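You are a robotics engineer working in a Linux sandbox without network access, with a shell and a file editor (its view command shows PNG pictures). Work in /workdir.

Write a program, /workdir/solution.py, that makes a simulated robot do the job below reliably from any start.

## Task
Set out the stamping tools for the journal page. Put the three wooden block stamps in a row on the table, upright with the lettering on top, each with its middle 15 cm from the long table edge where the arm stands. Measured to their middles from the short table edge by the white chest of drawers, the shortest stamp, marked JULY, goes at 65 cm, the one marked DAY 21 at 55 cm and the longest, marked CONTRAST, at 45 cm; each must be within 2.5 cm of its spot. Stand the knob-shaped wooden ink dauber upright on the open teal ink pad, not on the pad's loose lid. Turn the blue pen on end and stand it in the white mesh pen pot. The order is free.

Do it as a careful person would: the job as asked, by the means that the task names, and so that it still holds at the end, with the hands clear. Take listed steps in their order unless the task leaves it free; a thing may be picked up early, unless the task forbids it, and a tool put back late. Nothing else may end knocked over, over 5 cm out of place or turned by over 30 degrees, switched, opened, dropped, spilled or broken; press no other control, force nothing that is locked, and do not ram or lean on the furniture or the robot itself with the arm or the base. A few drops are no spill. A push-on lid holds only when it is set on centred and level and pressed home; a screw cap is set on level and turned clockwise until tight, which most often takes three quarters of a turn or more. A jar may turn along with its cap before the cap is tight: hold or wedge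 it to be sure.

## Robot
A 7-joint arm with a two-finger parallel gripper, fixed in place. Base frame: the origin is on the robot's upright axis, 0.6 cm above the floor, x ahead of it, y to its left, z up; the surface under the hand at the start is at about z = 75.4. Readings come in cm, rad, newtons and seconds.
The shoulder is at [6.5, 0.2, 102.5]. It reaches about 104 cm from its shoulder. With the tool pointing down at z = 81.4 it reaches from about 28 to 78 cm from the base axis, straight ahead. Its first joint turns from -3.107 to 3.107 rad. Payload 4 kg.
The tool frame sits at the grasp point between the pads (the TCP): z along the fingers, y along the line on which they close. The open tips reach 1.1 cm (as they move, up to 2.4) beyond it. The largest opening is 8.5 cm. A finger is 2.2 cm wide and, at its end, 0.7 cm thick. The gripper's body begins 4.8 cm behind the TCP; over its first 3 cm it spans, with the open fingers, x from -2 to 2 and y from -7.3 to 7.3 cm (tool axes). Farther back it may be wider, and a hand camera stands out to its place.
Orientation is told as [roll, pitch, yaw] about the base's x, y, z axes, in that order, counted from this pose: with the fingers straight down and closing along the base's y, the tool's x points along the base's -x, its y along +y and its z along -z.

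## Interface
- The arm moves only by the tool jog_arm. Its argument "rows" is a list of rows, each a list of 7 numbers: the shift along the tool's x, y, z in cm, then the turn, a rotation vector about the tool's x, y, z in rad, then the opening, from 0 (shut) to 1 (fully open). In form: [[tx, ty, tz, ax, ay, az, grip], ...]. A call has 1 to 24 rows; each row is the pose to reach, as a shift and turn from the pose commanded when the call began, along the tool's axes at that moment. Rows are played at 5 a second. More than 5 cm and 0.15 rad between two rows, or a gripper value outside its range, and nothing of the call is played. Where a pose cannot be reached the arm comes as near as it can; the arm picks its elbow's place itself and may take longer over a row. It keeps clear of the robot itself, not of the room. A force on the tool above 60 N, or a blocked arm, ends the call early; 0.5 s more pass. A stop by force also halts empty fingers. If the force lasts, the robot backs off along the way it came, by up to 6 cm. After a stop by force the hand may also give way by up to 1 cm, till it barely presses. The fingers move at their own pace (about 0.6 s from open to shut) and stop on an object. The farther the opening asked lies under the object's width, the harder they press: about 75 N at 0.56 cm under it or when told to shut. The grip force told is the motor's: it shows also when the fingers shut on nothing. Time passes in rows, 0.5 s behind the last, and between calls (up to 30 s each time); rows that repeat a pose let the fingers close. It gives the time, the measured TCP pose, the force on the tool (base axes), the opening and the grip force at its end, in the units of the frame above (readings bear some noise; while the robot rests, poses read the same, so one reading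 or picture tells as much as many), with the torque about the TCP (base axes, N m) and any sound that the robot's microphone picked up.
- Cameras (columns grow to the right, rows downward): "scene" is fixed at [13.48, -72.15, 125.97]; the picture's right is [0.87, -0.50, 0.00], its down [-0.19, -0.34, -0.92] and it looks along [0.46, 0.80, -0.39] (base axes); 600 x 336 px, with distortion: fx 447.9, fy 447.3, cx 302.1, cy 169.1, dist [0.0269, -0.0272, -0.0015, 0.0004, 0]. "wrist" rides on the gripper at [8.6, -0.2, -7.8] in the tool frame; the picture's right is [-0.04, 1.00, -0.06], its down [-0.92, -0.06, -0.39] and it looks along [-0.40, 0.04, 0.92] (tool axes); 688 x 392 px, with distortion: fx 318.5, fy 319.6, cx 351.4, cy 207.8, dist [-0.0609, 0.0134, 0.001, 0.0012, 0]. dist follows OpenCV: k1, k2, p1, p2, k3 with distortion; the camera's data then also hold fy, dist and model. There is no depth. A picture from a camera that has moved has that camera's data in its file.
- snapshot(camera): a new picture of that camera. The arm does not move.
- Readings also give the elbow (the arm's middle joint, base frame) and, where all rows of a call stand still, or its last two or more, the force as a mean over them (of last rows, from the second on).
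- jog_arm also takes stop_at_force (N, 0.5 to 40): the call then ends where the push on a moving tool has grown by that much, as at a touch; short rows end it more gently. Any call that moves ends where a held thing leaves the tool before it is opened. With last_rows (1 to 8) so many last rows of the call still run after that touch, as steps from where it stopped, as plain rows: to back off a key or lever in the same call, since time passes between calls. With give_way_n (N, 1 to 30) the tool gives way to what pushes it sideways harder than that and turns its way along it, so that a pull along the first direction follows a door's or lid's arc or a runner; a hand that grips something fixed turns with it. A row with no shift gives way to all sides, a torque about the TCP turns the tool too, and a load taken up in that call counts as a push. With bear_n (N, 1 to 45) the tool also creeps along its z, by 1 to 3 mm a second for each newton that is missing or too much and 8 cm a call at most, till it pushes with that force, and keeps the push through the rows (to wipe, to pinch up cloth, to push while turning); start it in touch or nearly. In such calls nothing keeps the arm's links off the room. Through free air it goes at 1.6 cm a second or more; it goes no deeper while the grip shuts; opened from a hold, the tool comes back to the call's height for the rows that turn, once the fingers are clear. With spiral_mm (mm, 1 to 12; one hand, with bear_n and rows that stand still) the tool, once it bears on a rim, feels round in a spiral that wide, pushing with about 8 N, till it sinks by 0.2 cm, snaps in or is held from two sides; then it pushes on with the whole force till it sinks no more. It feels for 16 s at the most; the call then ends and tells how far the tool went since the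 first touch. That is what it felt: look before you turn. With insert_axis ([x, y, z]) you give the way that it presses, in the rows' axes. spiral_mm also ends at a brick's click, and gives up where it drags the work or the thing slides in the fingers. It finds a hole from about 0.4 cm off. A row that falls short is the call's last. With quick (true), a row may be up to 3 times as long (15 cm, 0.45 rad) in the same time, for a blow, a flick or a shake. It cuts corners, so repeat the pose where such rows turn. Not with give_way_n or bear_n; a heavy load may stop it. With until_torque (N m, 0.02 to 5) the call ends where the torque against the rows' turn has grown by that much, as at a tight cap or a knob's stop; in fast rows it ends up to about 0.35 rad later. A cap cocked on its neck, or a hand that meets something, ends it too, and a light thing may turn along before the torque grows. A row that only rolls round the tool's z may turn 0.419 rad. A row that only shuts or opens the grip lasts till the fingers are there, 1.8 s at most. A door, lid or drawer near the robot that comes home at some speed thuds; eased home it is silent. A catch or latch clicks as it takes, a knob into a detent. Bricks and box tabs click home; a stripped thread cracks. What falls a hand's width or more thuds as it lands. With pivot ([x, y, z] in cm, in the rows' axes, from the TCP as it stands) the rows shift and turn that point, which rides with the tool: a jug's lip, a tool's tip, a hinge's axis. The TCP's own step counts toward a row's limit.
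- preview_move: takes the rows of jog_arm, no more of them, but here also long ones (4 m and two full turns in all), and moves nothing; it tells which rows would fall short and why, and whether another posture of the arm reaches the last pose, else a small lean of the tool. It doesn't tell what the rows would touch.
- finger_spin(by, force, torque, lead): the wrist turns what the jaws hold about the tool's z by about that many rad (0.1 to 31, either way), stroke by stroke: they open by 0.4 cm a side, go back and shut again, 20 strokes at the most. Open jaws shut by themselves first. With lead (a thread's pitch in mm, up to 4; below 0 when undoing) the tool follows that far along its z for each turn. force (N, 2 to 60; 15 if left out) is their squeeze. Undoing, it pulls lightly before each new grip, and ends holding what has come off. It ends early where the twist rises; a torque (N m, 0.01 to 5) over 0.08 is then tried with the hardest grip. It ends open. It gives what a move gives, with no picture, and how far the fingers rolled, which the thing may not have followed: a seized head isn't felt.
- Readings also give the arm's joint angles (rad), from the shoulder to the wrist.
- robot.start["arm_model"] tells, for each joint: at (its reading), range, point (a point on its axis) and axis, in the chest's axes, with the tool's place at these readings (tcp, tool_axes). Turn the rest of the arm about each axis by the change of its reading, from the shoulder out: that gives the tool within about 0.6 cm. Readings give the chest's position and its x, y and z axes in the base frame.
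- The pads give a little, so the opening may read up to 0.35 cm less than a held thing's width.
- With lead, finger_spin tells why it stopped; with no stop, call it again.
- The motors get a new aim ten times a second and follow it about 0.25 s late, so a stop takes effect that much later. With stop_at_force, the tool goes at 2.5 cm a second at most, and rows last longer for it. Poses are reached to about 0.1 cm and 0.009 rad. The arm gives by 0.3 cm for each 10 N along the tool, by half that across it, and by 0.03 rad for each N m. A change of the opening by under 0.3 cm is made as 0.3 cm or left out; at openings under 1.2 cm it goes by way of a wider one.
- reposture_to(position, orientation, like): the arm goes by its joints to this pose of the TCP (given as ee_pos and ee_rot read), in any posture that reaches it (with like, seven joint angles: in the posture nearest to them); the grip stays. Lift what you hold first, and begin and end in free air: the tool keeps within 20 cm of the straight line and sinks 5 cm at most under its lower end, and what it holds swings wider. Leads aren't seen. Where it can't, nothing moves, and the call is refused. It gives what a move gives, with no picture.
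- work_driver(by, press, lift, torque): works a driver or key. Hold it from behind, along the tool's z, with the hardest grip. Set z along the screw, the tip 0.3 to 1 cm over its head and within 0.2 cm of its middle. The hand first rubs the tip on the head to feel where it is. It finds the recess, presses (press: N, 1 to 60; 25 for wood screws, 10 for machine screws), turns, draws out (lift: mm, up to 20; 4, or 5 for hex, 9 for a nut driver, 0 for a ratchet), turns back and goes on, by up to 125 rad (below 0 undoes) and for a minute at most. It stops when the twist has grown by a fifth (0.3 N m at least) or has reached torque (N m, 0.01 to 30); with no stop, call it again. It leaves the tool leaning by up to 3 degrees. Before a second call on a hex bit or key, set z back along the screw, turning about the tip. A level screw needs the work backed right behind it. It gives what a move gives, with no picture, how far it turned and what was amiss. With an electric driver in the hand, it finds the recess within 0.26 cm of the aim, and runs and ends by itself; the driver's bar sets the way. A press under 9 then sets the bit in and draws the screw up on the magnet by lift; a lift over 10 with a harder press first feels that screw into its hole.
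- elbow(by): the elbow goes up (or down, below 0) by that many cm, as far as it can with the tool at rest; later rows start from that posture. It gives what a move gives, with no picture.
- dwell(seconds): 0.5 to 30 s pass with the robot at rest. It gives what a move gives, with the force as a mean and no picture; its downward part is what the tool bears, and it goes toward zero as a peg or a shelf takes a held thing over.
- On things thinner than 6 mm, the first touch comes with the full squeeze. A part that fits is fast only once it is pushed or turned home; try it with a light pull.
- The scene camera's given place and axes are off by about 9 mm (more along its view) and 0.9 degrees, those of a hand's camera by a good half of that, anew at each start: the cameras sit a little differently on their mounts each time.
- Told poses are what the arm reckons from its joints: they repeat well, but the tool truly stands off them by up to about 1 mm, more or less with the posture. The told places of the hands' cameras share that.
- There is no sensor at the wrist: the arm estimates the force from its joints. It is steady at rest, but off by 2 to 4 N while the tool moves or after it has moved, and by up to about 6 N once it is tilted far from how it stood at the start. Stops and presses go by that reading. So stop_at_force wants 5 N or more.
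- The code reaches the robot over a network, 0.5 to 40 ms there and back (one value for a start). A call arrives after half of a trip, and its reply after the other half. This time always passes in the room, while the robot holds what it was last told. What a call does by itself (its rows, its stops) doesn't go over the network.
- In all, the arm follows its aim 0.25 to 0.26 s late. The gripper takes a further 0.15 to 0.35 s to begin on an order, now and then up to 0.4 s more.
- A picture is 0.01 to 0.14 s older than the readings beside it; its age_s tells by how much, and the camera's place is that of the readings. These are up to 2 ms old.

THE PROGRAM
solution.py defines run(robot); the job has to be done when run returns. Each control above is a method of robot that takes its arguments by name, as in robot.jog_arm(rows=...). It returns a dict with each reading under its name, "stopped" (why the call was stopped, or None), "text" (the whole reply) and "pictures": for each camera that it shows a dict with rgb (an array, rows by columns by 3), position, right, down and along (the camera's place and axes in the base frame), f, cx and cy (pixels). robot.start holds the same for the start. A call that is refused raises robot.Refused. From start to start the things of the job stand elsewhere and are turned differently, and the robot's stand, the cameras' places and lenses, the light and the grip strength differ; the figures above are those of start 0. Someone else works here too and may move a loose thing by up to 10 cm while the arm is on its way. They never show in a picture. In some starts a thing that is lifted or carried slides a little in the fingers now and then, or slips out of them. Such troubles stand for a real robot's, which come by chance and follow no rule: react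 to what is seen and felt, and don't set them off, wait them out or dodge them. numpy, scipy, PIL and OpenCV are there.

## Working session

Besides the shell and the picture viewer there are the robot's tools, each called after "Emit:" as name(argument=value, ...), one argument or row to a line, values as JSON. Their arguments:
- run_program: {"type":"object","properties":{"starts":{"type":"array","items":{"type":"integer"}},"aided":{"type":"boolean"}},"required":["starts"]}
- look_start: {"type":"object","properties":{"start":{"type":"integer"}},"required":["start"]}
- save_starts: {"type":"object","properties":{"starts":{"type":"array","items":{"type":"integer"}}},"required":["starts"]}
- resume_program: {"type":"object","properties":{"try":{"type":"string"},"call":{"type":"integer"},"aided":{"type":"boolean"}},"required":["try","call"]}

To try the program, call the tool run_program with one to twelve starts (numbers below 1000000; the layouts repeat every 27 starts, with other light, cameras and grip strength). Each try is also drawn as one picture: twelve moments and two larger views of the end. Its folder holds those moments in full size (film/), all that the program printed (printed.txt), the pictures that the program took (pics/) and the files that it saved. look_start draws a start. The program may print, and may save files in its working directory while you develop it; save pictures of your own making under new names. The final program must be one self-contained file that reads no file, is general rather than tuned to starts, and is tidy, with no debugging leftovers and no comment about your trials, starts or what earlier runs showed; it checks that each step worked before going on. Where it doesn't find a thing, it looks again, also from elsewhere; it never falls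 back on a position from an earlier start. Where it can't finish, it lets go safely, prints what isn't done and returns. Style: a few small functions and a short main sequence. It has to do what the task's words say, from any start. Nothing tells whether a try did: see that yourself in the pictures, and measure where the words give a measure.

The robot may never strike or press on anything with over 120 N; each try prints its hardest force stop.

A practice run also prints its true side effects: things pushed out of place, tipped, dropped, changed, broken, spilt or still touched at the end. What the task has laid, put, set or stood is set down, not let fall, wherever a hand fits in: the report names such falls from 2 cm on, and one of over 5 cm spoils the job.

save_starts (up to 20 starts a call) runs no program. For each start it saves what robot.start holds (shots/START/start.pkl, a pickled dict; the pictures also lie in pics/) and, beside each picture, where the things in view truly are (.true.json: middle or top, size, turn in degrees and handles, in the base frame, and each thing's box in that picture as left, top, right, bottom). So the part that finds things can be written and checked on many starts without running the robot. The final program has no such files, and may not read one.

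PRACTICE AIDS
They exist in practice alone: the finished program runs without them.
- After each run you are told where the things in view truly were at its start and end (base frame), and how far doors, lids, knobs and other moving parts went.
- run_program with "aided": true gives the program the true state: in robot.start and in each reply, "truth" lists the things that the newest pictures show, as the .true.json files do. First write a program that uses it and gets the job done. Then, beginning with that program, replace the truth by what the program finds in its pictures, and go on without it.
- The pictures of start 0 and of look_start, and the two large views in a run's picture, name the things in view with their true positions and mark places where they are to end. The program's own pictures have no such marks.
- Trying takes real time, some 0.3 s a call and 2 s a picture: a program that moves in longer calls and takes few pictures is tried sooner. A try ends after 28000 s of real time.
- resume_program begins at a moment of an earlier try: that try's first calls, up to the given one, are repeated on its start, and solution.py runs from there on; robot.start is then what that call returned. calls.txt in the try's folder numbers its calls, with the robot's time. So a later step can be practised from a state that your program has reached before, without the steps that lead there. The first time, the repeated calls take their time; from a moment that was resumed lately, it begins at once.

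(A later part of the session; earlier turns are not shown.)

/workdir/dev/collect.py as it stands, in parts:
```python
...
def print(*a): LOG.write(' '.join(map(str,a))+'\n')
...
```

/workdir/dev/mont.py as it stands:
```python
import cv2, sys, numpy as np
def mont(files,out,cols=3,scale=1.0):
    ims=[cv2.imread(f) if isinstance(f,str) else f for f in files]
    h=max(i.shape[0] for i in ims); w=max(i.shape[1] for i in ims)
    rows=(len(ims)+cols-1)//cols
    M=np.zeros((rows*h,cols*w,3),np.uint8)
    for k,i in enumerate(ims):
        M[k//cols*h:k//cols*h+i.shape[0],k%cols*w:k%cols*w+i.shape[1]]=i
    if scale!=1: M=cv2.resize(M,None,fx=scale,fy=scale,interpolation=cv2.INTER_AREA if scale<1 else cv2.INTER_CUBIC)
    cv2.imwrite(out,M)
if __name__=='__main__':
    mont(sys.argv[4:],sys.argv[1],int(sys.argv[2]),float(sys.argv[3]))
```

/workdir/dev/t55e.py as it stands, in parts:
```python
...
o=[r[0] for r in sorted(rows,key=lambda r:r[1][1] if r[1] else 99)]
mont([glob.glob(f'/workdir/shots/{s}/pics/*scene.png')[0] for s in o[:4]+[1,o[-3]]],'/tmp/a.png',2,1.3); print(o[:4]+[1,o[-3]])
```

Emit:
run_program(
  starts=[80,81,82,83,84,85,86,87,88,89],
)

```text
start 80: the program ran to its end; ended at 799 s after 480 calls; force stops 0; side effects: none; picture: runs/022_start80/film.png
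truly, at the start (base frame, cm): rubber stamp middle [69.9, -27.6, 77.2], turned -41.0 degrees; craft table front strip top [34.8, 31.3, 75.9], turned -91.0 degrees; rubber stamp middle [71.9, -4.6, 77.2], turned -86.0 degrees; rubber stamp middle [72.2, -14.1, 77.2], turned -98.0 degrees; ink dauber middle [51.5, 11.0, 79.5], turned 42.0 degrees; teal ink pad middle [84.1, 4.4, 77.0], turned 174.0 degrees; fineliner pen middle [57.7, -6.2, 76.4], turned 92.0 degrees; pen pot middle [43.8, -30.1, 80.8], turned 33.0 degrees; fineliner pen middle [57.2, -2.5, 76.4], turned 87.0 degrees; chipboard tag middle [55.2, -16.6, 76.0], turned -83.0 degrees; pen cap middle [63.0, -5.9, 76.4], turned 92.0 degrees; pen cap middle [62.6, -2.7, 76.4], turned 87.0 degrees; chipboard tag middle [59.5, -24.4, 76.0], turned -109.0 degrees
truly, at the end (base frame, cm): rubber stamp middle [36.7, 11.1, 77.2], turned 89.0 degrees; craft table front strip top [34.8, 31.3, 75.9], turned -91.0 degrees; rubber stamp middle [36.5, 1.0, 77.2], turned -91.0 degrees; rubber stamp middle [36.3, -9.0, 77.2], turned -91.0 degrees; ink dauber middle [84.1, 4.4, 81.0], turned 9.0 degrees; teal ink pad middle [84.2, 4.3, 77.0], turned 174.0 degrees; fineliner pen middle [43.6, -30.0, 82.6], turned 0.0 degrees; pen pot middle [43.8, -30.1, 80.8], turned 33.0 degrees; pen cap middle [43.7, -30.0, 88.0], turned 0.0 degrees; chipboard tag middle [59.5, -24.4, 76.0], turned -109.0 degrees; chipboard tag middle [55.2, -16.6, 76.0], turned -83.0 degrees; sheet music scrap middle [56.6, -38.3, 76.0], its own corners [[50.7, -33.4, 76.0], [50.4, -42.9, 76.0], [62.5, -43.1, 76.0], [62.7, -33.7, 76.0]], 100% lying open; blotted tag middle [58.4, -48.8, 76.0], turned -95.0 degrees; fineliner pen middle [57.2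, -2.5, 76.4], turned 87.0 degrees; pen cap middle [62.6, -2.7, 76.4], turned 87.0 degrees
truly, parts that move: white paint lid turns from 0 (shut) to 150 (open) degrees: -0 at the start, -0 to -0 on the way, -0 at the end; orange paint lid turns from 0 (shut) to 150 (open) degrees: -0 at the start, -0 to -0 on the way, -0 at the end; blue paint lid turns from 0 (shut) to 150 (open) degrees: 125 at the start, 125 to 125 on the way, 125 at the end; mint paint lid turns from 0 (shut) to 150 (open) degrees: -0 at the start, -0 to -0 on the way, -0 at the end; teal paint lid turns from 0 (shut) to 150 (open) degrees: -0 at the start, -0 to -0 on the way, -0 at the end; yellow paint lid turns from 0 (shut) to 150 (open) degrees: -0 at the start, -0 to -0 on the way, -0 at the end; heat tool switch turns from -12 (shut) to 12 (open) degrees: -12 at the start, -12 to -12 on the way, -12 at the end; journal cover turns from 180 (shut) to 0 (open) degrees: 0.1 at the start, 0.1 to 0.1 on the way, 0.1 at the end
All is set out.

start 81: the program ran to its end; ended at 711 s after 448 calls; force stops 0; side effects: none; picture: runs/022_start81/film.png
truly, at the start (base frame, cm): rubber stamp middle [76.5, -16.5, 76.6], turned -36.0 degrees; craft table front strip top [36.4, 39.1, 75.4], turned -86.0 degrees; rubber stamp middle [76.5, 6.6, 76.6], turned -81.0 degrees; rubber stamp middle [77.6, -2.9, 76.6], turned -93.0 degrees; ink dauber middle [59.2, 14.1, 79.0], turned 38.0 degrees; teal ink pad middle [87.9, 16.6, 76.4], turned 179.0 degrees; fineliner pen middle [62.5, 3.8, 75.9], turned 97.0 degrees; pen pot middle [48.2, -22.2, 80.3], turned -25.0 degrees; chipboard tag middle [60.6, -6.3, 75.5], turned -116.0 degrees; fineliner pen middle [61.7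, 7.4, 75.9], turned 92.0 degrees; chipboard tag middle [61.8, -15.9, 75.5], turned -80.0 degrees; pen cap middle [67.8, 4.5, 75.9], turned 97.0 degrees; pen cap middle [67.1, 7.6, 75.9], turned 92.0 degrees; sheet music scrap middle [64.2, -28.3, 75.4], its own corners [[57.9, -23.9, 75.4], [58.4, -33.4, 75.4], [70.5, -32.5, 75.4], [69.9, -23.2, 75.4]], 100% lying open
truly, at the end (base frame, cm): rubber stamp middle [40.0, 19.4, 76.6], turned 93.0 degrees; craft table front strip top [36.4, 39.1, 75.4], turned -86.0 degrees; rubber stamp middle [40.6, 9.3, 76.6], turned -87.0 degrees; rubber stamp middle [41.4, -0.7, 76.6], turned -87.0 degrees; ink dauber middle [87.9, 16.7, 80.4], turned 34.0 degrees; teal ink pad middle [88.0, 16.6, 76.4], turned 179.0 degrees; fineliner pen middle [48.1, -22.0, 82.1], turned 12.0 degrees; pen pot middle [48.2, -22.2, 80.3], turned -25.0 degrees; pen cap middle [48.2, -22.0, 87.4], turned 12.0 degrees; chipboard tag middle [61.8, -15.9, 75.5], turned -80.0 degrees; sheet music scrap middle [64.2, -28.3, 75.4], its own corners [[57.9, -23.9, 75.4], [58.4, -33.4, 75.4], [70.5, -32.5, 75.4], [69.9, -23.2, 75.4]], 100% lying open; chipboard tag middle [60.6, -6.3, 75.5], turned -116.0 degrees; blotted tag middle [66.9, -38.6, 75.5], turned -90.0 degrees; fineliner pen middle [61.7, 7.4, 75.9], turned 92.0 degrees
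truly, parts that move: white paint lid turns from 0 (shut) to 150 (open) degrees: -0 at the start, -0 to -0 on the way, -0 at the end; orange paint lid turns from 0 (shut) to 150 (open) degrees: -0 at the start, -0 to -0 on the way, -0 at the end; mint paint lid turns from 0 (shut) to 150 (open) degrees: -0 at the start, -0 to -0 on the way, -0 at the end; blue paint lid turns from 0 (shut) to 150 (open) degrees: 125 at the start, 125 to 125 on the way, 125 at the end; teal paint lid turns from 0 (shut) to 150 (open) degrees: -0 at the start, -0 to -0 on the way, -0 at the end; yellow paint lid turns from 0 (shut) to 150 (open) degrees: -0 at the start, -0 to -0 on the way, -0 at the end; heat tool switch turns from -12 (shut) to 12 (open) degrees: -12 at the start, -12 to -12 on the way, -12 at the end; journal cover turns from 180 (shut) to 0 (open) degrees: 0.1 at the start, 0.1 to 0.1 on the way, 0.1 at the end
All is set out.

start 82: the program ran to its end; ended at 795 s after 485 calls; force stops 0; side effects: none; picture: runs/022_start82/film.png
truly, at the start (base frame, cm): rubber stamp middle [69.9, -1.5, 76.5], turned -34.0 degrees; rubber stamp middle [69.1, 21.5, 76.5], turned -79.0 degrees; rubber stamp middle [70.5, 12.1, 76.5], turned -91.0 degrees; ink dauber middle [58.2, 39.6, 78.9], turned 107.0 degrees; teal ink pad middle [80.1, 32.0, 76.3], turned -179.0 degrees; fineliner pen middle [55.1, 18.3, 75.7], turned 99.0 degrees; pen pot middle [35.8, -10.7, 80.2], turned -106.0 degrees; sheet music scrap middle [58.1, -13.7, 75.3], its own corners [[51.6, -9.6, 75.3], [52.5, -19.1, 75.3], [64.5, -17.8, 75.3], [63.6, -8.4, 75.3]], 100% lying open; blotted tag middle [65.2, -22.9, 75.3], turned -78.0 degrees; chipboard tag middle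 [60.8, 2.6, 75.3], turned -53.0 degrees
truly, at the end (base frame, cm): rubber stamp middle [32.0, 33.1, 76.5], turned 96.0 degrees; rubber stamp middle [33.1, 23.0, 76.5], turned -84.0 degrees; rubber stamp middle [34.1, 13.0, 76.5], turned -84.0 degrees; ink dauber middle [80.0, 32.0, 80.3], turned 94.0 degrees; teal ink pad middle [80.1, 32.0, 76.3], turned -179.0 degrees; fineliner pen middle [35.8, -10.5, 81.9], turned 2.0 degrees; pen pot middle [35.8, -10.7, 80.2], turned -106.0 degrees; pen cap middle [35.9, -10.5, 87.3], turned 2.0 degrees; sheet music scrap middle [58.1, -13.7, 75.3], its own corners [[51.6, -9.6, 75.3], [52.5, -19.1, 75.3], [64.5, -17.8, 75.3], [63.6, -8.4, 75.3]], 100% lying open; blotted tag middle [65.2, -22.9, 75.3], turned -78.0 degrees; chipboard tag middle [60.8, 2.6, 75.3], turned -53.0 degrees; chipboard tag middle [50.8, 10.4, 75.3], turned -63.0 degrees; heat tool middle [85.8, -11.2, 77.6], turned 171.0 degrees
truly, parts that move: white paint lid turns from 0 (shut) to 150 (open) degrees: -0 at the start, -0 to -0 on the way, -0 at the end; orange paint lid turns from 0 (shut) to 150 (open) degrees: -0 at the start, -0 to -0 on the way, -0 at the end; heat tool switch turns from -12 (shut) to 12 (open) degrees: -12 at the start, -12 to -12 on the way, -12 at the end; blue paint lid turns from 0 (shut) to 150 (open) degrees: 125 at the start, 125 to 125 on the way, 125 at the end; mint paint lid turns from 0 (shut) to 150 (open) degrees: -0 at the start, -0 to -0 on the way, -0 at the end; teal paint lid turns from 0 (shut) to 150 (open) degrees: -0 at the start, -0 to -0 on the way, -0 at the end; pale blue paint lid turns from 0 (shut) to 150 (open) degrees: -0 at the start, -0 to -0 on the way, -0 at the end; coral paint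 lid turns from 0 (shut) to 150 (open) degrees: -0 at the start, -0 to -0 on the way, -0 at the end
JULY: it seems to have moved; looking again
All is set out.

start 83: the program ran to its end; ended at 881 s after 547 calls; force stops 0; side effects: none; picture: runs/022_start83/film.png
truly, at the start (base frame, cm): rubber stamp middle [67.9, -40.1, 76.3], turned -47.0 degrees; craft table front strip top [38.3, 21.7, 75.0], turned -97.0 degrees; rubber stamp middle [72.0, -17.4, 76.3], turned -92.0 degrees; rubber stamp middle [71.4, -26.9, 76.3], turned -104.0 degrees; ink dauber middle [71.4, -0.9, 78.6], turned 126.0 degrees; teal ink pad middle [85.0, -9.6, 76.1], turned 169.0 degrees; fineliner pen middle [57.7, -17.7, 75.5], turned 86.0 degrees; pen pot middle [28.9, -55.0, 79.9], turned 120.0 degrees
truly, at the end (base frame, cm): rubber stamp middle [38.4, 1.4, 76.3], turned -97.0 degrees; rubber stamp middle [37.3, -8.5, 76.3], turned -96.0 degrees; rubber stamp middle [36.1, -18.3, 76.3], turned -97.0 degrees; ink dauber middle [85.0, -9.5, 80.1], turned 119.0 degrees; teal ink pad middle [85.1, -9.6, 76.1], turned 169.0 degrees; fineliner pen middle [28.8, -55.1, 81.7], turned -12.0 degrees; pen pot middle [28.9, -55.0, 79.9], turned 120.0 degrees; chipboard tag middle [51.7, -35.5, 75.1], turned -148.0 degrees; chipboard tag middle [60.9, -27.6, 75.1], turned -73.0 degrees; fineliner pen middle [57.6, -14.0, 75.5], turned 81.0 degrees; pen cap middle [62.9, -14.7, 75.5], turned 81.0 degrees; pen cap middle [28.9, -55.1, 87.1], turned -12.0 degrees; sheet music scrap middle [53.7, -49.5, 75.1], its own corners [[48.3, -44.1, 75.1], [47.1, -53.5, 75.1], [59.1, -54.8, 75.1], [60.2, -45.5, 75.1]], 100% lying open; blotted tag middle [51.3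, -59.2, 75.1], turned -93.0 degrees
truly, parts that move: white paint lid turns from 0 (shut) to 150 (open) degrees: -0 at the start, -0 to -0 on the way, -0 at the end; orange paint lid turns from 0 (shut) to 150 (open) degrees: -0 at the start, -0 to -0 on the way, -0 at the end; blue paint lid turns from 0 (shut) to 150 (open) degrees: 125 at the start, 125 to 125 on the way, 125 at the end; mint paint lid turns from 0 (shut) to 150 (open) degrees: -0 at the start, -0 to -0 on the way, -0 at the end; teal paint lid turns from 0 (shut) to 150 (open) degrees: -0 at the start, -0 to -0 on the way, -0 at the end; yellow paint lid turns from 0 (shut) to 150 (open) degrees: -0 at the start, -0 to -0 on the way, -0 at the end; heat tool switch turns from -12 (shut) to 12 (open) degrees: -12 at the start, -12 to -12 on the way, -12 at the end; pale blue paint lid turns from 0 (shut) to 150 (open) degrees: -0 at the start, -0 to -0 on the way, -0 at the end
CONTRAST: it was lost on the way; looking again
All is set out.

start 84: the program ran to its end; ended at 724 s after 449 calls; force stops 0; side effects: none; picture: runs/022_start84/film.png
truly, at the start (base frame, cm): rubber stamp middle [71.1, -23.4, 77.6], turned -39.0 degrees; craft table front strip top [33.9, 34.1, 76.3], turned -89.0 degrees; rubber stamp middle [72.3, -0.4, 77.6], turned -84.0 degrees; rubber stamp middle [73.0, -9.9, 77.6], turned -96.0 degrees; ink dauber middle [69.6, 8.7, 79.9], turned 120.0 degrees; teal ink pad middle [84.2, 9.0, 77.3], turned 176.0 degrees; fineliner pen middle [58.1, -2.5, 76.8], turned 94.0 degrees; pen pot middle [44.8, -39.9, 81.2], turned 48.0 degrees; white paint lid middle [54.5, 33.5, 78.3], turned to -0.0 degrees (shut 0.0, open 150.0); orange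 paint lid middle [54.4, 36.4, 78.3], turned to -0.0 degrees (shut 0.0, open 150.0); blue paint lid middle [56.5, 39.5, 79.1], turned to 125.0 degrees (shut 0.0, open 150.0); mint paint lid middle [54.2, 42.4, 78.3], turned to -0.0 degrees (shut 0.0, open 150.0); bright paint strip middle [54.4, 40.9, 77.4], turned -89.0 degrees; teal paint lid middle [54.1, 45.4, 78.3], turned to -0.0 degrees (shut 0.0, open 150.0); doodle page middle [68.7, 31.4, 78.7], its own corners [[57.7, 38.2, 78.7], [58.0, 23.9, 78.7], [79.8, 24.3, 78.7], [79.3, 39.3, 78.7]], 100% lying open; junk journal middle [69.1, 32.1, 77.9], turned -89.0 degrees
truly, at the end (base frame, cm): rubber stamp middle [36.7, 13.9, 77.6], turned 91.0 degrees; rubber stamp middle [36.9, 3.9, 77.6], turned -89.0 degrees; rubber stamp middle [37.0, -6.0, 77.6], turned -89.0 degrees; ink dauber middle [84.1, 9.1, 81.4], turned 119.0 degrees; teal ink pad middle [84.2, 9.1, 77.3], turned 176.0 degrees; fineliner pen middle [44.8, -39.9, 83.0], turned 1.0 degrees; pen pot middle [44.8, -39.9, 81.2], turned 48.0 degrees; pen cap middle [44.9, -39.9, 88.3], turned 1.0 degrees; chipboard tag middle [55.4, -19.4, 76.4], turned -81.0 degrees; sheet music scrap middle [58.3, -34.6, 76.3], its own corners [[52.2, -29.9, 76.3], [52.2, -39.4, 76.3], [64.3, -39.2, 76.3], [64.2, -29.8, 76.3]], 100% lying open; chipboard tag middle [55.1, -12.4, 76.4], turned -95.0 degrees; blotted tag middle [59.0, -44.6, 76.4], turned -83.0 degrees; fineliner pen middle [57.6, 1.2, 76.8], turned 89.0 degrees; pen cap middle [62.9, 1.1, 76.8], turned 89.0 degrees
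truly, parts that move: white paint lid turns from 0 (shut) to 150 (open) degrees: -0 at the start, -0 to -0 on the way, -0 at the end; orange paint lid turns from 0 (shut) to 150 (open) degrees: -0 at the start, -0 to -0 on the way, -0 at the end; blue paint lid turns from 0 (shut) to 150 (open) degrees: 125 at the start, 125 to 125 on the way, 125 at the end; mint paint lid turns from 0 (shut) to 150 (open) degrees: -0 at the start, -0 to -0 on the way, -0 at the end; teal paint lid turns from 0 (shut) to 150 (open) degrees: -0 at the start, -0 to -0 on the way, -0 at the end; yellow paint lid turns from 0 (shut) to 150 (open) degrees: -0 at the start, -0 to -0 on the way, -0 at the end; heat tool switch turns from -12 (shut) to 12 (open) degrees: -12 at the start, -12 to -12 on the way, -12 at the end; journal cover turns from 180 (shut) to 0 (open) degrees: 0.1 at the start, 0.1 to 0.1 on the way, 0.1 at the end
All is set out.

start 85: the program ran to its end; ended at 721 s after 447 calls; force stops 0; side effects: none; picture: runs/022_start85/film.png
truly, at the start (base frame, cm): rubber stamp middle [73.1, -22.1, 78.0], turned -35.0 degrees; rubber stamp middle [72.7, 1.0, 78.0], turned -80.0 degrees; rubber stamp middle [74.0, -8.4, 78.0], turned -92.0 degrees; ink dauber middle [52.6, 17.5, 80.3], turned -179.0 degrees; teal ink pad middle [83.9, 11.2, 77.8], turned -180.0 degrees; fineliner pen middle [58.7, -2.0, 77.2], turned 98.0 degrees; pen pot middle [43.8, -44.6, 81.6], turned 118.0 degrees; chipboard tag middle [55.9, -22.5, 76.8], turned -87.0 degrees; chipboard tag middle [55.7, -11.5, 76.8], turned -79.0 degrees; sheet music scrap middle [61.1, -34.1, 76.8], its own corners [[54.7, -29.8, 76.8], [55.4, -39.3, 76.8], [67.4, -38.2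, 76.8], [66.6, -28.9, 76.8]], 100% lying open; blotted tag middle [59.0, -45.3, 76.8], turned -87.0 degrees; fineliner pen middle [57.9, 1.6, 77.2], turned 93.0 degrees
truly, at the end (base frame, cm): rubber stamp middle [35.9, 12.9, 78.0], turned 95.0 degrees; rubber stamp middle [36.9, 2.9, 78.0], turned -86.0 degrees; rubber stamp middle [37.6, -7.0, 78.0], turned -85.0 degrees; ink dauber middle [83.7, 11.1, 81.8], turned 146.0 degrees; teal ink pad middle [84.0, 11.3, 77.8], turned -180.0 degrees; fineliner pen middle [43.9, -44.5, 83.4], turned 4.0 degrees; pen pot middle [43.8, -44.6, 81.6], turned 118.0 degrees; pen cap middle [43.9, -44.5, 88.8], turned 4.0 degrees; chipboard tag middle [55.9, -22.5, 76.8], turned -87.0 degrees; sheet music scrap middle [61.1, -34.1, 76.8], its own corners [[54.7, -29.8, 76.8], [55.4, -39.3, 76.8], [67.4, -38.2, 76.8], [66.6, -28.9, 76.8]], 100% lying open; chipboard tag middle [55.7, -11.5, 76.8], turned -79.0 degrees; blotted tag middle [59.0, -45.3, 76.8], turned -87.0 degrees; fineliner pen middle [57.9, 1.6, 77.2], turned 93.0 degrees; pen cap middle [63.2, 1.9, 77.2], turned 93.0 degrees
truly, parts that move: white paint lid turns from 0 (shut) to 150 (open) degrees: -0 at the start, -0 to -0 on the way, -0 at the end; orange paint lid turns from 0 (shut) to 150 (open) degrees: -0 at the start, -0 to -0 on the way, -0 at the end; mint paint lid turns from 0 (shut) to 150 (open) degrees: -0 at the start, -0 to -0 on the way, -0 at the end; teal paint lid turns from 0 (shut) to 150 (open) degrees: -0 at the start, -0 to -0 on the way, -0 at the end; blue paint lid turns from 0 (shut) to 150 (open) degrees: 125 at the start, 125 to 125 on the way, 125 at the end; yellow paint lid turns from 0 (shut) to 150 (open) degrees: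 -0 at the start, -0 to -0 on the way, -0 at the end; heat tool switch turns from -12 (shut) to 12 (open) degrees: -12 at the start, -12 to -12 on the way, -12 at the end; pale blue paint lid turns from 0 (shut) to 150 (open) degrees: -0 at the start, -0 to -0 on the way, -0 at the end
All is set out.

start 86: the program ran to its end; ended at 794 s after 486 calls; force stops 0; side effects: none; picture: runs/022_start86/film.png
truly, at the start (base frame, cm): rubber stamp middle [66.0, -33.8, 77.7], turned -45.0 degrees; craft table front strip top [34.9, 27.3, 76.5], turned -95.0 degrees; rubber stamp middle [69.5, -11.0, 77.7], turned -90.0 degrees; rubber stamp middle [69.2, -20.5, 77.7], turned -102.0 degrees; ink dauber middle [50.1, 12.5, 80.1], turned 6.0 degrees; teal ink pad middle [82.3, -2.8, 77.5], turned 170.0 degrees; fineliner pen middle [55.2, -11.6, 76.9], turned 88.0 degrees; pen pot middle [35.7, -35.6, 81.4], turned -97.0 degrees; fineliner pen middle [55.0, -7.9, 76.9], turned 83.0 degrees; chipboard tag middle [54.1, -20.6, 76.6], turned -101.0 degrees
truly, at the end (base frame, cm): rubber stamp middle [35.3, 7.1, 77.7], turned -95.0 degrees; rubber stamp middle [34.5, -2.7, 77.7], turned -94.0 degrees; rubber stamp middle [33.7, -12.8, 77.7], turned -95.0 degrees; ink dauber middle [82.3, -2.8, 81.5], turned -12.0 degrees; teal ink pad middle [82.3, -2.8, 77.5], turned 170.0 degrees; fineliner pen middle [35.6, -35.2, 83.2], turned -12.0 degrees; pen pot middle [35.7, -35.6, 81.4], turned -97.0 degrees; pen cap middle [35.7, -35.2, 88.5], turned -12.0 degrees; chipboard tag middle [52.2, -26.8, 76.6], turned -98.0 degrees; chipboard tag middle [54.1, -20.6, 76.6], turned -101.0 degrees; sheet music scrap middle [52.0, -43.5,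 76.5], its own corners [[46.5, -38.3, 76.5], [45.5, -47.7, 76.5], [57.6, -48.7, 76.5], [58.4, -39.3, 76.5]], 100% lying open; fineliner pen middle [55.0, -7.9, 76.9], turned 83.0 degrees; pen cap middle [60.3, -8.5, 76.9], turned 83.0 degrees; blotted tag middle [54.1, -52.7, 76.6], turned -89.0 degrees
truly, parts that move: white paint lid turns from 0 (shut) to 150 (open) degrees: -0 at the start, -0 to -0 on the way, -0 at the end; orange paint lid turns from 0 (shut) to 150 (open) degrees: -0 at the start, -0 to -0 on the way, -0 at the end; teal paint lid turns from 0 (shut) to 150 (open) degrees: -0 at the start, -0 to -0 on the way, -0 at the end; mint paint lid turns from 0 (shut) to 150 (open) degrees: -0 at the start, -0 to -0 on the way, -0 at the end; yellow paint lid turns from 0 (shut) to 150 (open) degrees: -0 at the start, -0 to -0 on the way, -0 at the end; blue paint lid turns from 0 (shut) to 150 (open) degrees: 125 at the start, 125 to 125 on the way, 125 at the end; heat tool switch turns from -12 (shut) to 12 (open) degrees: -12 at the start, -12 to -12 on the way, -12 at the end; journal cover turns from 180 (shut) to 0 (open) degrees: 0.1 at the start, 0.1 to 0.1 on the way, 0.1 at the end
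JULY: it seems to have moved; looking again
All is set out.

start 87: the program ran to its end; ended at 833 s after 512 calls; force stops 0; side effects: none; picture: runs/022_start87/film.png
truly, at the start (base frame, cm): rubber stamp middle [71.9, -20.4, 77.1], turned -34.0 degrees; craft table front strip top [29.6, 33.5, 75.9], turned -84.0 degrees; rubber stamp middle [71.0, 2.7, 77.1], turned -79.0 degrees; rubber stamp middle [72.5, -6.7, 77.1], turned -91.0 degrees; ink dauber middle [63.8, 19.4, 79.5], turned 49.0 degrees; teal ink pad middle [81.9, 13.1, 76.9], turned -179.0 degrees; fineliner pen middle [57.0, -0.7, 76.3], turned 99.0 degrees; pen pot middle [30.8, -27.4, 80.8], turned -130.0 degrees; fineliner pen middle [56.2, 2.9, 76.3], turned 94.0 degrees
truly, at the end (base frame, cm): rubber stamp middle [34.0, 13.9, 77.1], turned 95.0 degrees; rubber stamp middle [35.0, 4.1, 77.1], turned 96.0 degrees; rubber stamp middle [36.2, -6.1, 77.1], turned -84.0 degrees; ink dauber middle [81.9, 13.1, 80.9], turned 40.0 degrees; teal ink pad middle [82.0, 13.1, 76.9], turned -179.0 degrees; fineliner pen middle [30.7, -27.4, 82.6], turned -26.0 degrees; pen pot middle [30.8, -27.4, 80.8], turned -130.0 degrees; pen cap middle [30.8, -27.4, 87.9], turned -26.0 degrees; chipboard tag middle [54.9, -19.1, 76.0], turned -73.0 degrees; sheet music scrap middle [60.1, -32.7, 75.9], its own corners [[53.6, -28.6, 75.9], [54.5, -38.0, 75.9], [66.6, -36.7, 75.9], [65.6, -27.3, 75.9]], 100% lying open; chipboard tag middle [60.8, -10.3, 76.0], turned -72.0 degrees; fineliner pen middle [56.2, 2.9, 76.3], turned 94.0 degrees; pen cap middle [61.5, 3.4, 76.3], turned 94.0 degrees
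truly, parts that move: white paint lid turns from 0 (shut) to 150 (open) degrees: -0 at the start, -0 to -0 on the way, -0 at the end; orange paint lid turns from 0 (shut) to 150 (open) degrees: -0 at the start, -0 to -0 on the way, -0 at the end; journal cover turns from 180 (shut) to 0 (open) degrees: 0.1 at the start, 0.1 to 0.1 on the way, 0.1 at the end; mint paint lid turns from 0 (shut) to 150 (open) degrees: -0 at the start, -0 to -0 on the way, -0 at the end; blue paint lid turns from 0 (shut) to 150 (open) degrees: 125 at the start, 125 to 125 on the way, 125 at the end; teal paint lid turns from 0 (shut) to 150 (open) degrees: -0 at the start, -0 to -0 on the way, -0 at the end; yellow paint lid turns from 0 (shut) to 150 (open) degrees: -0 at the start, -0 to -0 on the way, -0 at the end; heat tool switch turns from -12 (shut) to 12 (open) degrees: -12 at the start, -12 to -12 on the way, -12 at the end
DAY 21: it seems to have moved; looking again
All is set out.

start 88: the program ran to its end; ended at 725 s after 447 calls; force stops 0; side effects: none; picture: runs/022_start88/film.png
truly, at the start (base frame, cm): rubber stamp middle [78.5, -22.6, 77.7], turned -33.0 degrees; craft table front strip top [35.6, 30.8, 76.4], turned -83.0 degrees; rubber stamp middle [77.4, 0.4, 77.7], turned -78.0 degrees; rubber stamp middle [79.0, -9.0, 77.7], turned -90.0 degrees; ink dauber middle [64.8, 9.9, 80.0], turned -126.0 degrees; teal ink pad middle [88.2, 11.0, 77.4], turned -178.0 degrees; fineliner pen middle [63.4, -3.1, 76.9], turned 100.0 degrees; pen pot middle [34.6, -34.0, 81.3], turned -98.0 degrees; chipboard tag middle [64.6, -25.5, 76.5], turned -81.0 degrees; sheet music scrap middle [66.9, -35.0, 76.4], its own corners [[60.4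, -31.0, 76.4], [61.3, -40.4, 76.4], [73.4, -38.9, 76.4], [72.3, -29.6, 76.4]], 100% lying open; blotted tag middle [64.8, -44.9, 76.5], turned -85.0 degrees
truly, at the end (base frame, cm): rubber stamp middle [40.1, 11.2, 77.7], turned 96.0 degrees; craft table front strip top [35.6, 30.8, 76.4], turned -83.0 degrees; rubber stamp middle [41.3, 1.3, 77.7], turned -82.0 degrees; rubber stamp middle [42.5, -8.7, 77.7], turned -82.0 degrees; ink dauber middle [88.1, 11.1, 81.5], turned -128.0 degrees; teal ink pad middle [88.3, 11.1, 77.4], turned -178.0 degrees; fineliner pen middle [34.4, -33.6, 83.1], turned -12.0 degrees; pen pot middle [34.6, -34.0, 81.3], turned -98.0 degrees; pen cap middle [34.5, -33.7, 88.4], turned -12.0 degrees; chipboard tag middle [64.6, -25.5, 76.5], turned -81.0 degrees; sheet music scrap middle [66.9, -35.0, 76.4], its own corners [[60.4, -31.0, 76.4], [61.3, -40.4, 76.4], [73.4, -38.9, 76.4], [72.3, -29.6, 76.4]], 100% lying open; chipboard tag middle [64.1, -13.4, 76.5], turned -77.0 degrees; blotted tag middle [64.8, -44.9, 76.5], turned -85.0 degrees; fineliner pen middle [62.5, 0.5, 76.9], turned 95.0 degrees
truly, parts that move: white paint lid turns from 0 (shut) to 150 (open) degrees: -0 at the start, -0 to -0 on the way, -0 at the end; orange paint lid turns from 0 (shut) to 150 (open) degrees: -0 at the start, -0 to -0 on the way, -0 at the end; blue paint lid turns from 0 (shut) to 150 (open) degrees: 125 at the start, 125 to 125 on the way, 125 at the end; mint paint lid turns from 0 (shut) to 150 (open) degrees: -0 at the start, -0 to -0 on the way, -0 at the end; teal paint lid turns from 0 (shut) to 150 (open) degrees: -0 at the start, -0 to -0 on the way, -0 at the end; yellow paint lid turns from 0 (shut) to 150 (open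) degrees: -0 at the start, -0 to -0 on the way, -0 at the end; journal cover turns from 180 (shut) to 0 (open) degrees: 0.1 at the start, 0.1 to 0.1 on the way, 0.1 at the end; pale blue paint lid turns from 0 (shut) to 150 (open) degrees: -0 at the start, -0 to -0 on the way, -0 at the end
All is set out.

start 89: the program ran to its end; ended at 716 s after 447 calls; force stops 0; side effects: none; picture: runs/022_start89/film.png
truly, at the start (base frame, cm): rubber stamp middle [68.1, -36.7, 77.8], turned -45.0 degrees; craft table front strip top [36.3, 24.0, 76.6], turned -95.0 degrees; rubber stamp middle [71.4, -13.9, 77.8], turned -90.0 degrees; rubber stamp middle [71.2, -23.4, 77.8], turned -102.0 degrees; ink dauber middle [59.9, 0.8, 80.2], turned 92.0 degrees; teal ink pad middle [84.1, -5.5, 77.6], turned 171.0 degrees; fineliner pen middle [57.1, -14.6, 77.1], turned 88.0 degrees; pen pot middle [34.7, -42.7, 81.5], turned -143.0 degrees; fineliner pen middle [56.9, -10.9, 77.1], turned 83.0 degrees; pen cap middle [62.2, -11.4, 77.1], turned 83.0 degrees; pen cap middle [62.4, -14.7, 77.1], turned 88.0 degrees; chipboard tag middle [58.8, -23.1, 76.7], turned -96.0 degrees; white paint lid middle [56.8, 21.5, 78.6], turned to -0.0 degrees (shut 0.0, open 150.0); chipboard tag middle [54.7, -36.6, 76.7], turned -98.0 degrees
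truly, at the end (base frame, cm): rubber stamp middle [36.9, 3.9, 77.8], turned -94.0 degrees; craft table front strip top [36.3, 24.0, 76.6], turned -95.0 degrees; rubber stamp middle [36.1, -6.1, 77.8], turned -96.0 degrees; rubber stamp middle [35.4, -16.0, 77.8], turned -95.0 degrees; ink dauber middle [84.0, -5.6, 81.6], turned 87.0 degrees; teal ink pad middle [84.0, -5.5, 77.6], turned 171.0 degrees; fineliner pen middle [34.4, -42.8, 83.3], turned -18.0 degrees; pen pot middle [34.7, -42.7, 81.5], turned -143.0 degrees; pen cap middle [34.5, -42.8, 88.6], turned -18.0 degrees; chipboard tag middle [54.7, -36.6, 76.7], turned -98.0 degrees; chipboard tag middle [58.8, -23.1, 76.7], turned -96.0 degrees; fineliner pen middle [56.9, -10.9, 77.1], turned 83.0 degrees; sheet music scrap middle [54.3, -46.6, 76.6], its own corners [[48.7, -41.4, 76.6], [47.8, -50.9, 76.6], [59.9, -51.7, 76.6], [60.6, -42.3, 76.6]], 100% lying open; pen cap middle [62.2, -11.4, 77.1], turned 83.0 degrees; blotted tag middle [57.2, -56.4, 76.7], turned -98.0 degrees
truly, parts that move: white paint lid turns from 0 (shut) to 150 (open) degrees: -0 at the start, -0 to -0 on the way, -0 at the end; orange paint lid turns from 0 (shut) to 150 (open) degrees: -0 at the start, -0 to -0 on the way, -0 at the end; blue paint lid turns from 0 (shut) to 150 (open) degrees: 125 at the start, 125 to 125 on the way, 125 at the end; mint paint lid turns from 0 (shut) to 150 (open) degrees: -0 at the start, -0 to -0 on the way, -0 at the end; teal paint lid turns from 0 (shut) to 150 (open) degrees: -0 at the start, -0 to -0 on the way, -0 at the end; yellow paint lid turns from 0 (shut) to 150 (open) degrees: -0 at the start, -0 to -0 on the way, -0 at the end; heat tool switch turns from -12 (shut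) to 12 (open) degrees: -12 at the start, -12 to -12 on the way, -12 at the end; pale blue paint lid turns from 0 (shut) to 150 (open) degrees: -0 at the start, -0 to -0 on the way, -0 at the end
All is set out.
```

```bash
cd /workdir/dev && cat > meas.py <<'EOF'
import numpy as np
STRIP={15:(35.6,19.8,-83),2:(38.3,21.7,-97),8:(36.3,24,-95),23:(36,26.9,-96),5:(34.9,27.3,-95),14:(30.2,29,-89),10:(35.8,30.2,-90),18:(35.6,30.6,-90),11:(35.2,30.7,-91),7:(35.6,30.8,-83),26:(34.8,31.3,-91),20:(39.8,31.8,-94),4:(32,32.8,-85),25:(32.5,33.4,-87),6:(29.6,33.5,-84),9:(33.8,33.5,-88),3:(33.9,34.1,-89),13:(30.6,34.9,-86),24:(33.5,36.3,-92),0:(36.4,39.1,-86),12:(31.3,40.7,-89),19:(39.2,41.3,-88),21:(32,42.7,-88),16:(38.1,44.6,-97),1:(27.8,52.6,-84)}
def meas(s,*v):
    x,y,t=STRIP[s%27]; t=np.radians(t+90); R=np.array([[np.cos(t),-np.sin(t)],[np.sin(t),np.cos(t)]])
    p=(np.reshape(v,(3,2))-[x,y])@R+[12.8,85]; print(s,p.round(1).tolist(),'worst %.2f'%np.linalg.norm(p-[[15,65],[15,55],[15,45]],axis=1).max())
EOF
python3 - <<'EOF'
from meas import meas
meas(80,36.7,11.1,36.5,1.0,36.3,-9.0);meas(81,40,19.4,40.6,9.3,41.4,-.7);meas(82,32,33.1,33.1,23,34.1,13);meas(83,38.4,1.4,37.3,-8.5,36.1,-18.3);meas(84,36.7,13.9,36.9,3.9,37,-6)
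meas(85,35.9,12.9,36.9,2.9,37.6,-7);meas(86,35.3,7.1,34.5,-2.7,33.7,-12.8);meas(87,34,13.9,35,4.1,36.2,-6.1);meas(88,40.1,11.2,41.3,1.3,42.5,-8.7);meas(89,36.9,3.9,36.1,-6.1,35.4,-16)
EOF
ls ../runs/022_start83/film
```

```text
80 [[15.1, 64.8], [15.0, 54.7], [15.0, 44.7]] worst 0.27
81 [[15.0, 65.1], [14.9, 55.0], [15.0, 44.9]] worst 0.10
82 [[14.9, 65.2], [15.0, 55.0], [14.9, 45.0]] worst 0.18
83 [[15.4, 64.9], [15.5, 54.9], [15.5, 45.0]] worst 0.50
84 [[15.2, 64.8], [15.3, 54.8], [15.2, 44.9]] worst 0.37
85 [[15.0, 64.8], [15.1, 54.8], [14.9, 44.9]] worst 0.23
86 [[15.0, 64.9], [15.0, 55.1], [15.1, 44.9]] worst 0.11
87 [[15.1, 65.0], [15.1, 55.2], [15.2, 44.9]] worst 0.24
88 [[14.9, 65.0], [14.9, 55.0], [14.8, 45.0]] worst 0.17
89 [[15.1, 65.0], [15.2, 55.0], [15.4, 45.1]] worst 0.40
00_0s.png
01_26s.png
02_49s.png
03_86s.png
04_109s.png
05_193s.png
06_246s.png
07_325s.png
08_404s.png
09_561s.png
10_714s.png
11_881s.png
```

View /workdir/runs/022_start83/film.png

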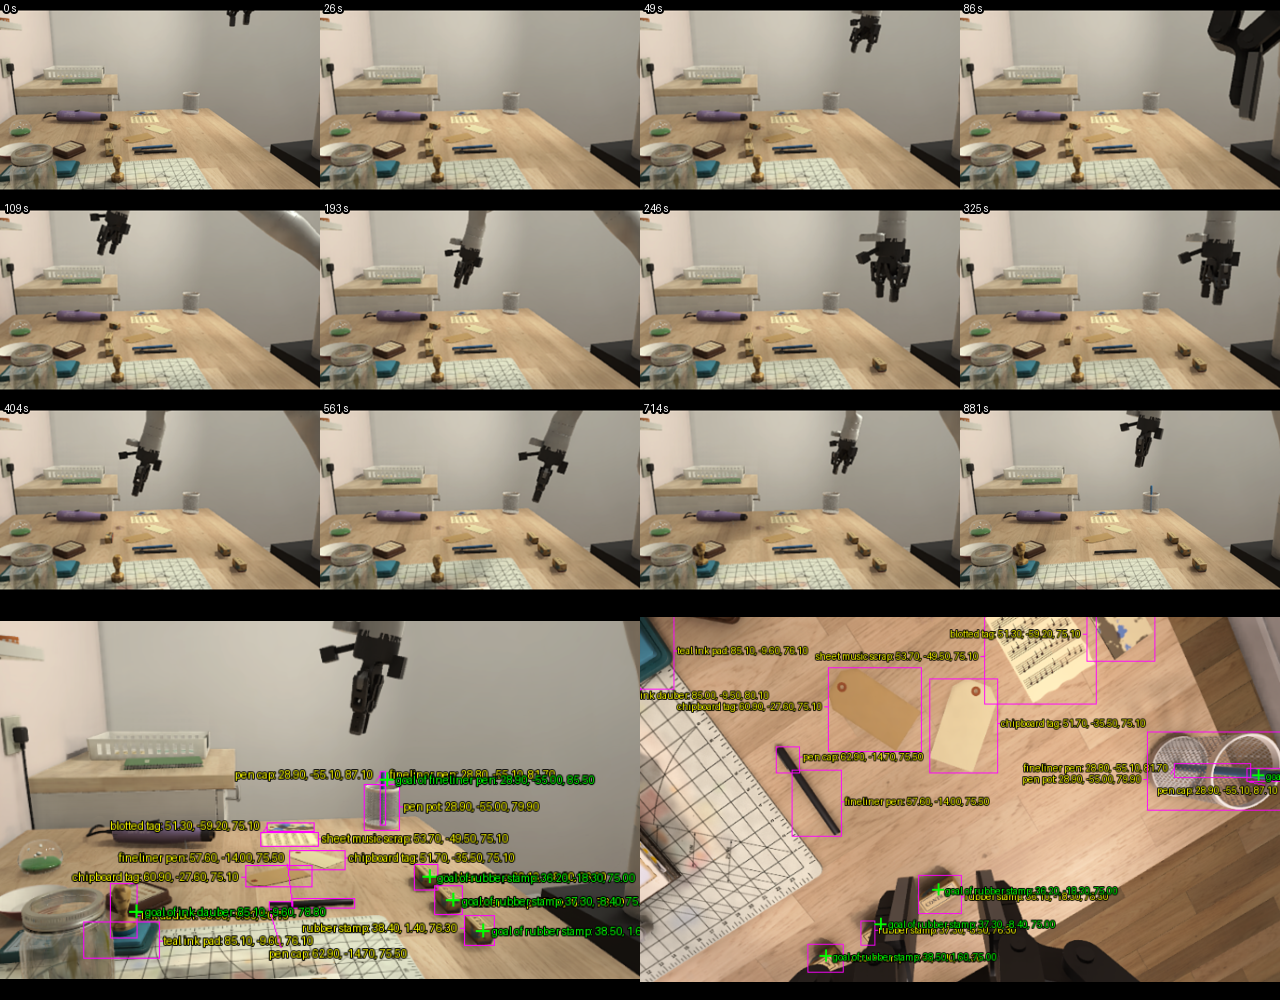

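```bash
cd /workdir/dev && cat > ends.py <<'EOF'
from off import *
ims=[]
for run in sorted(glob.glob('/workdir/runs/%s_start*'%sys.argv[1]),key=lambda r:int(r.split('start')[-1])):
    fs=sorted(glob.glob(run+'/pics/*_wrist.png'),key=lambda f:int(os.path.basename(f).split('_')[0]))
    a,b,c=(cv2.imread(fs[k]) for k in (-16,-7,-2))
    row=np.hstack([a[95:255,170:530],cv2.resize(b[20:340,280:600],(160,160)),cv2.resize(c[0:320,280:600],(160,160))])
    ims.append(cv2.putText(row.copy(),run.split('start')[-1],(4,22),0,0.8,(255,255,255),2))
mont(ims,'/tmp/a.png',2)
EOF
python3 ends.py 022
```

```text
(no output)
```

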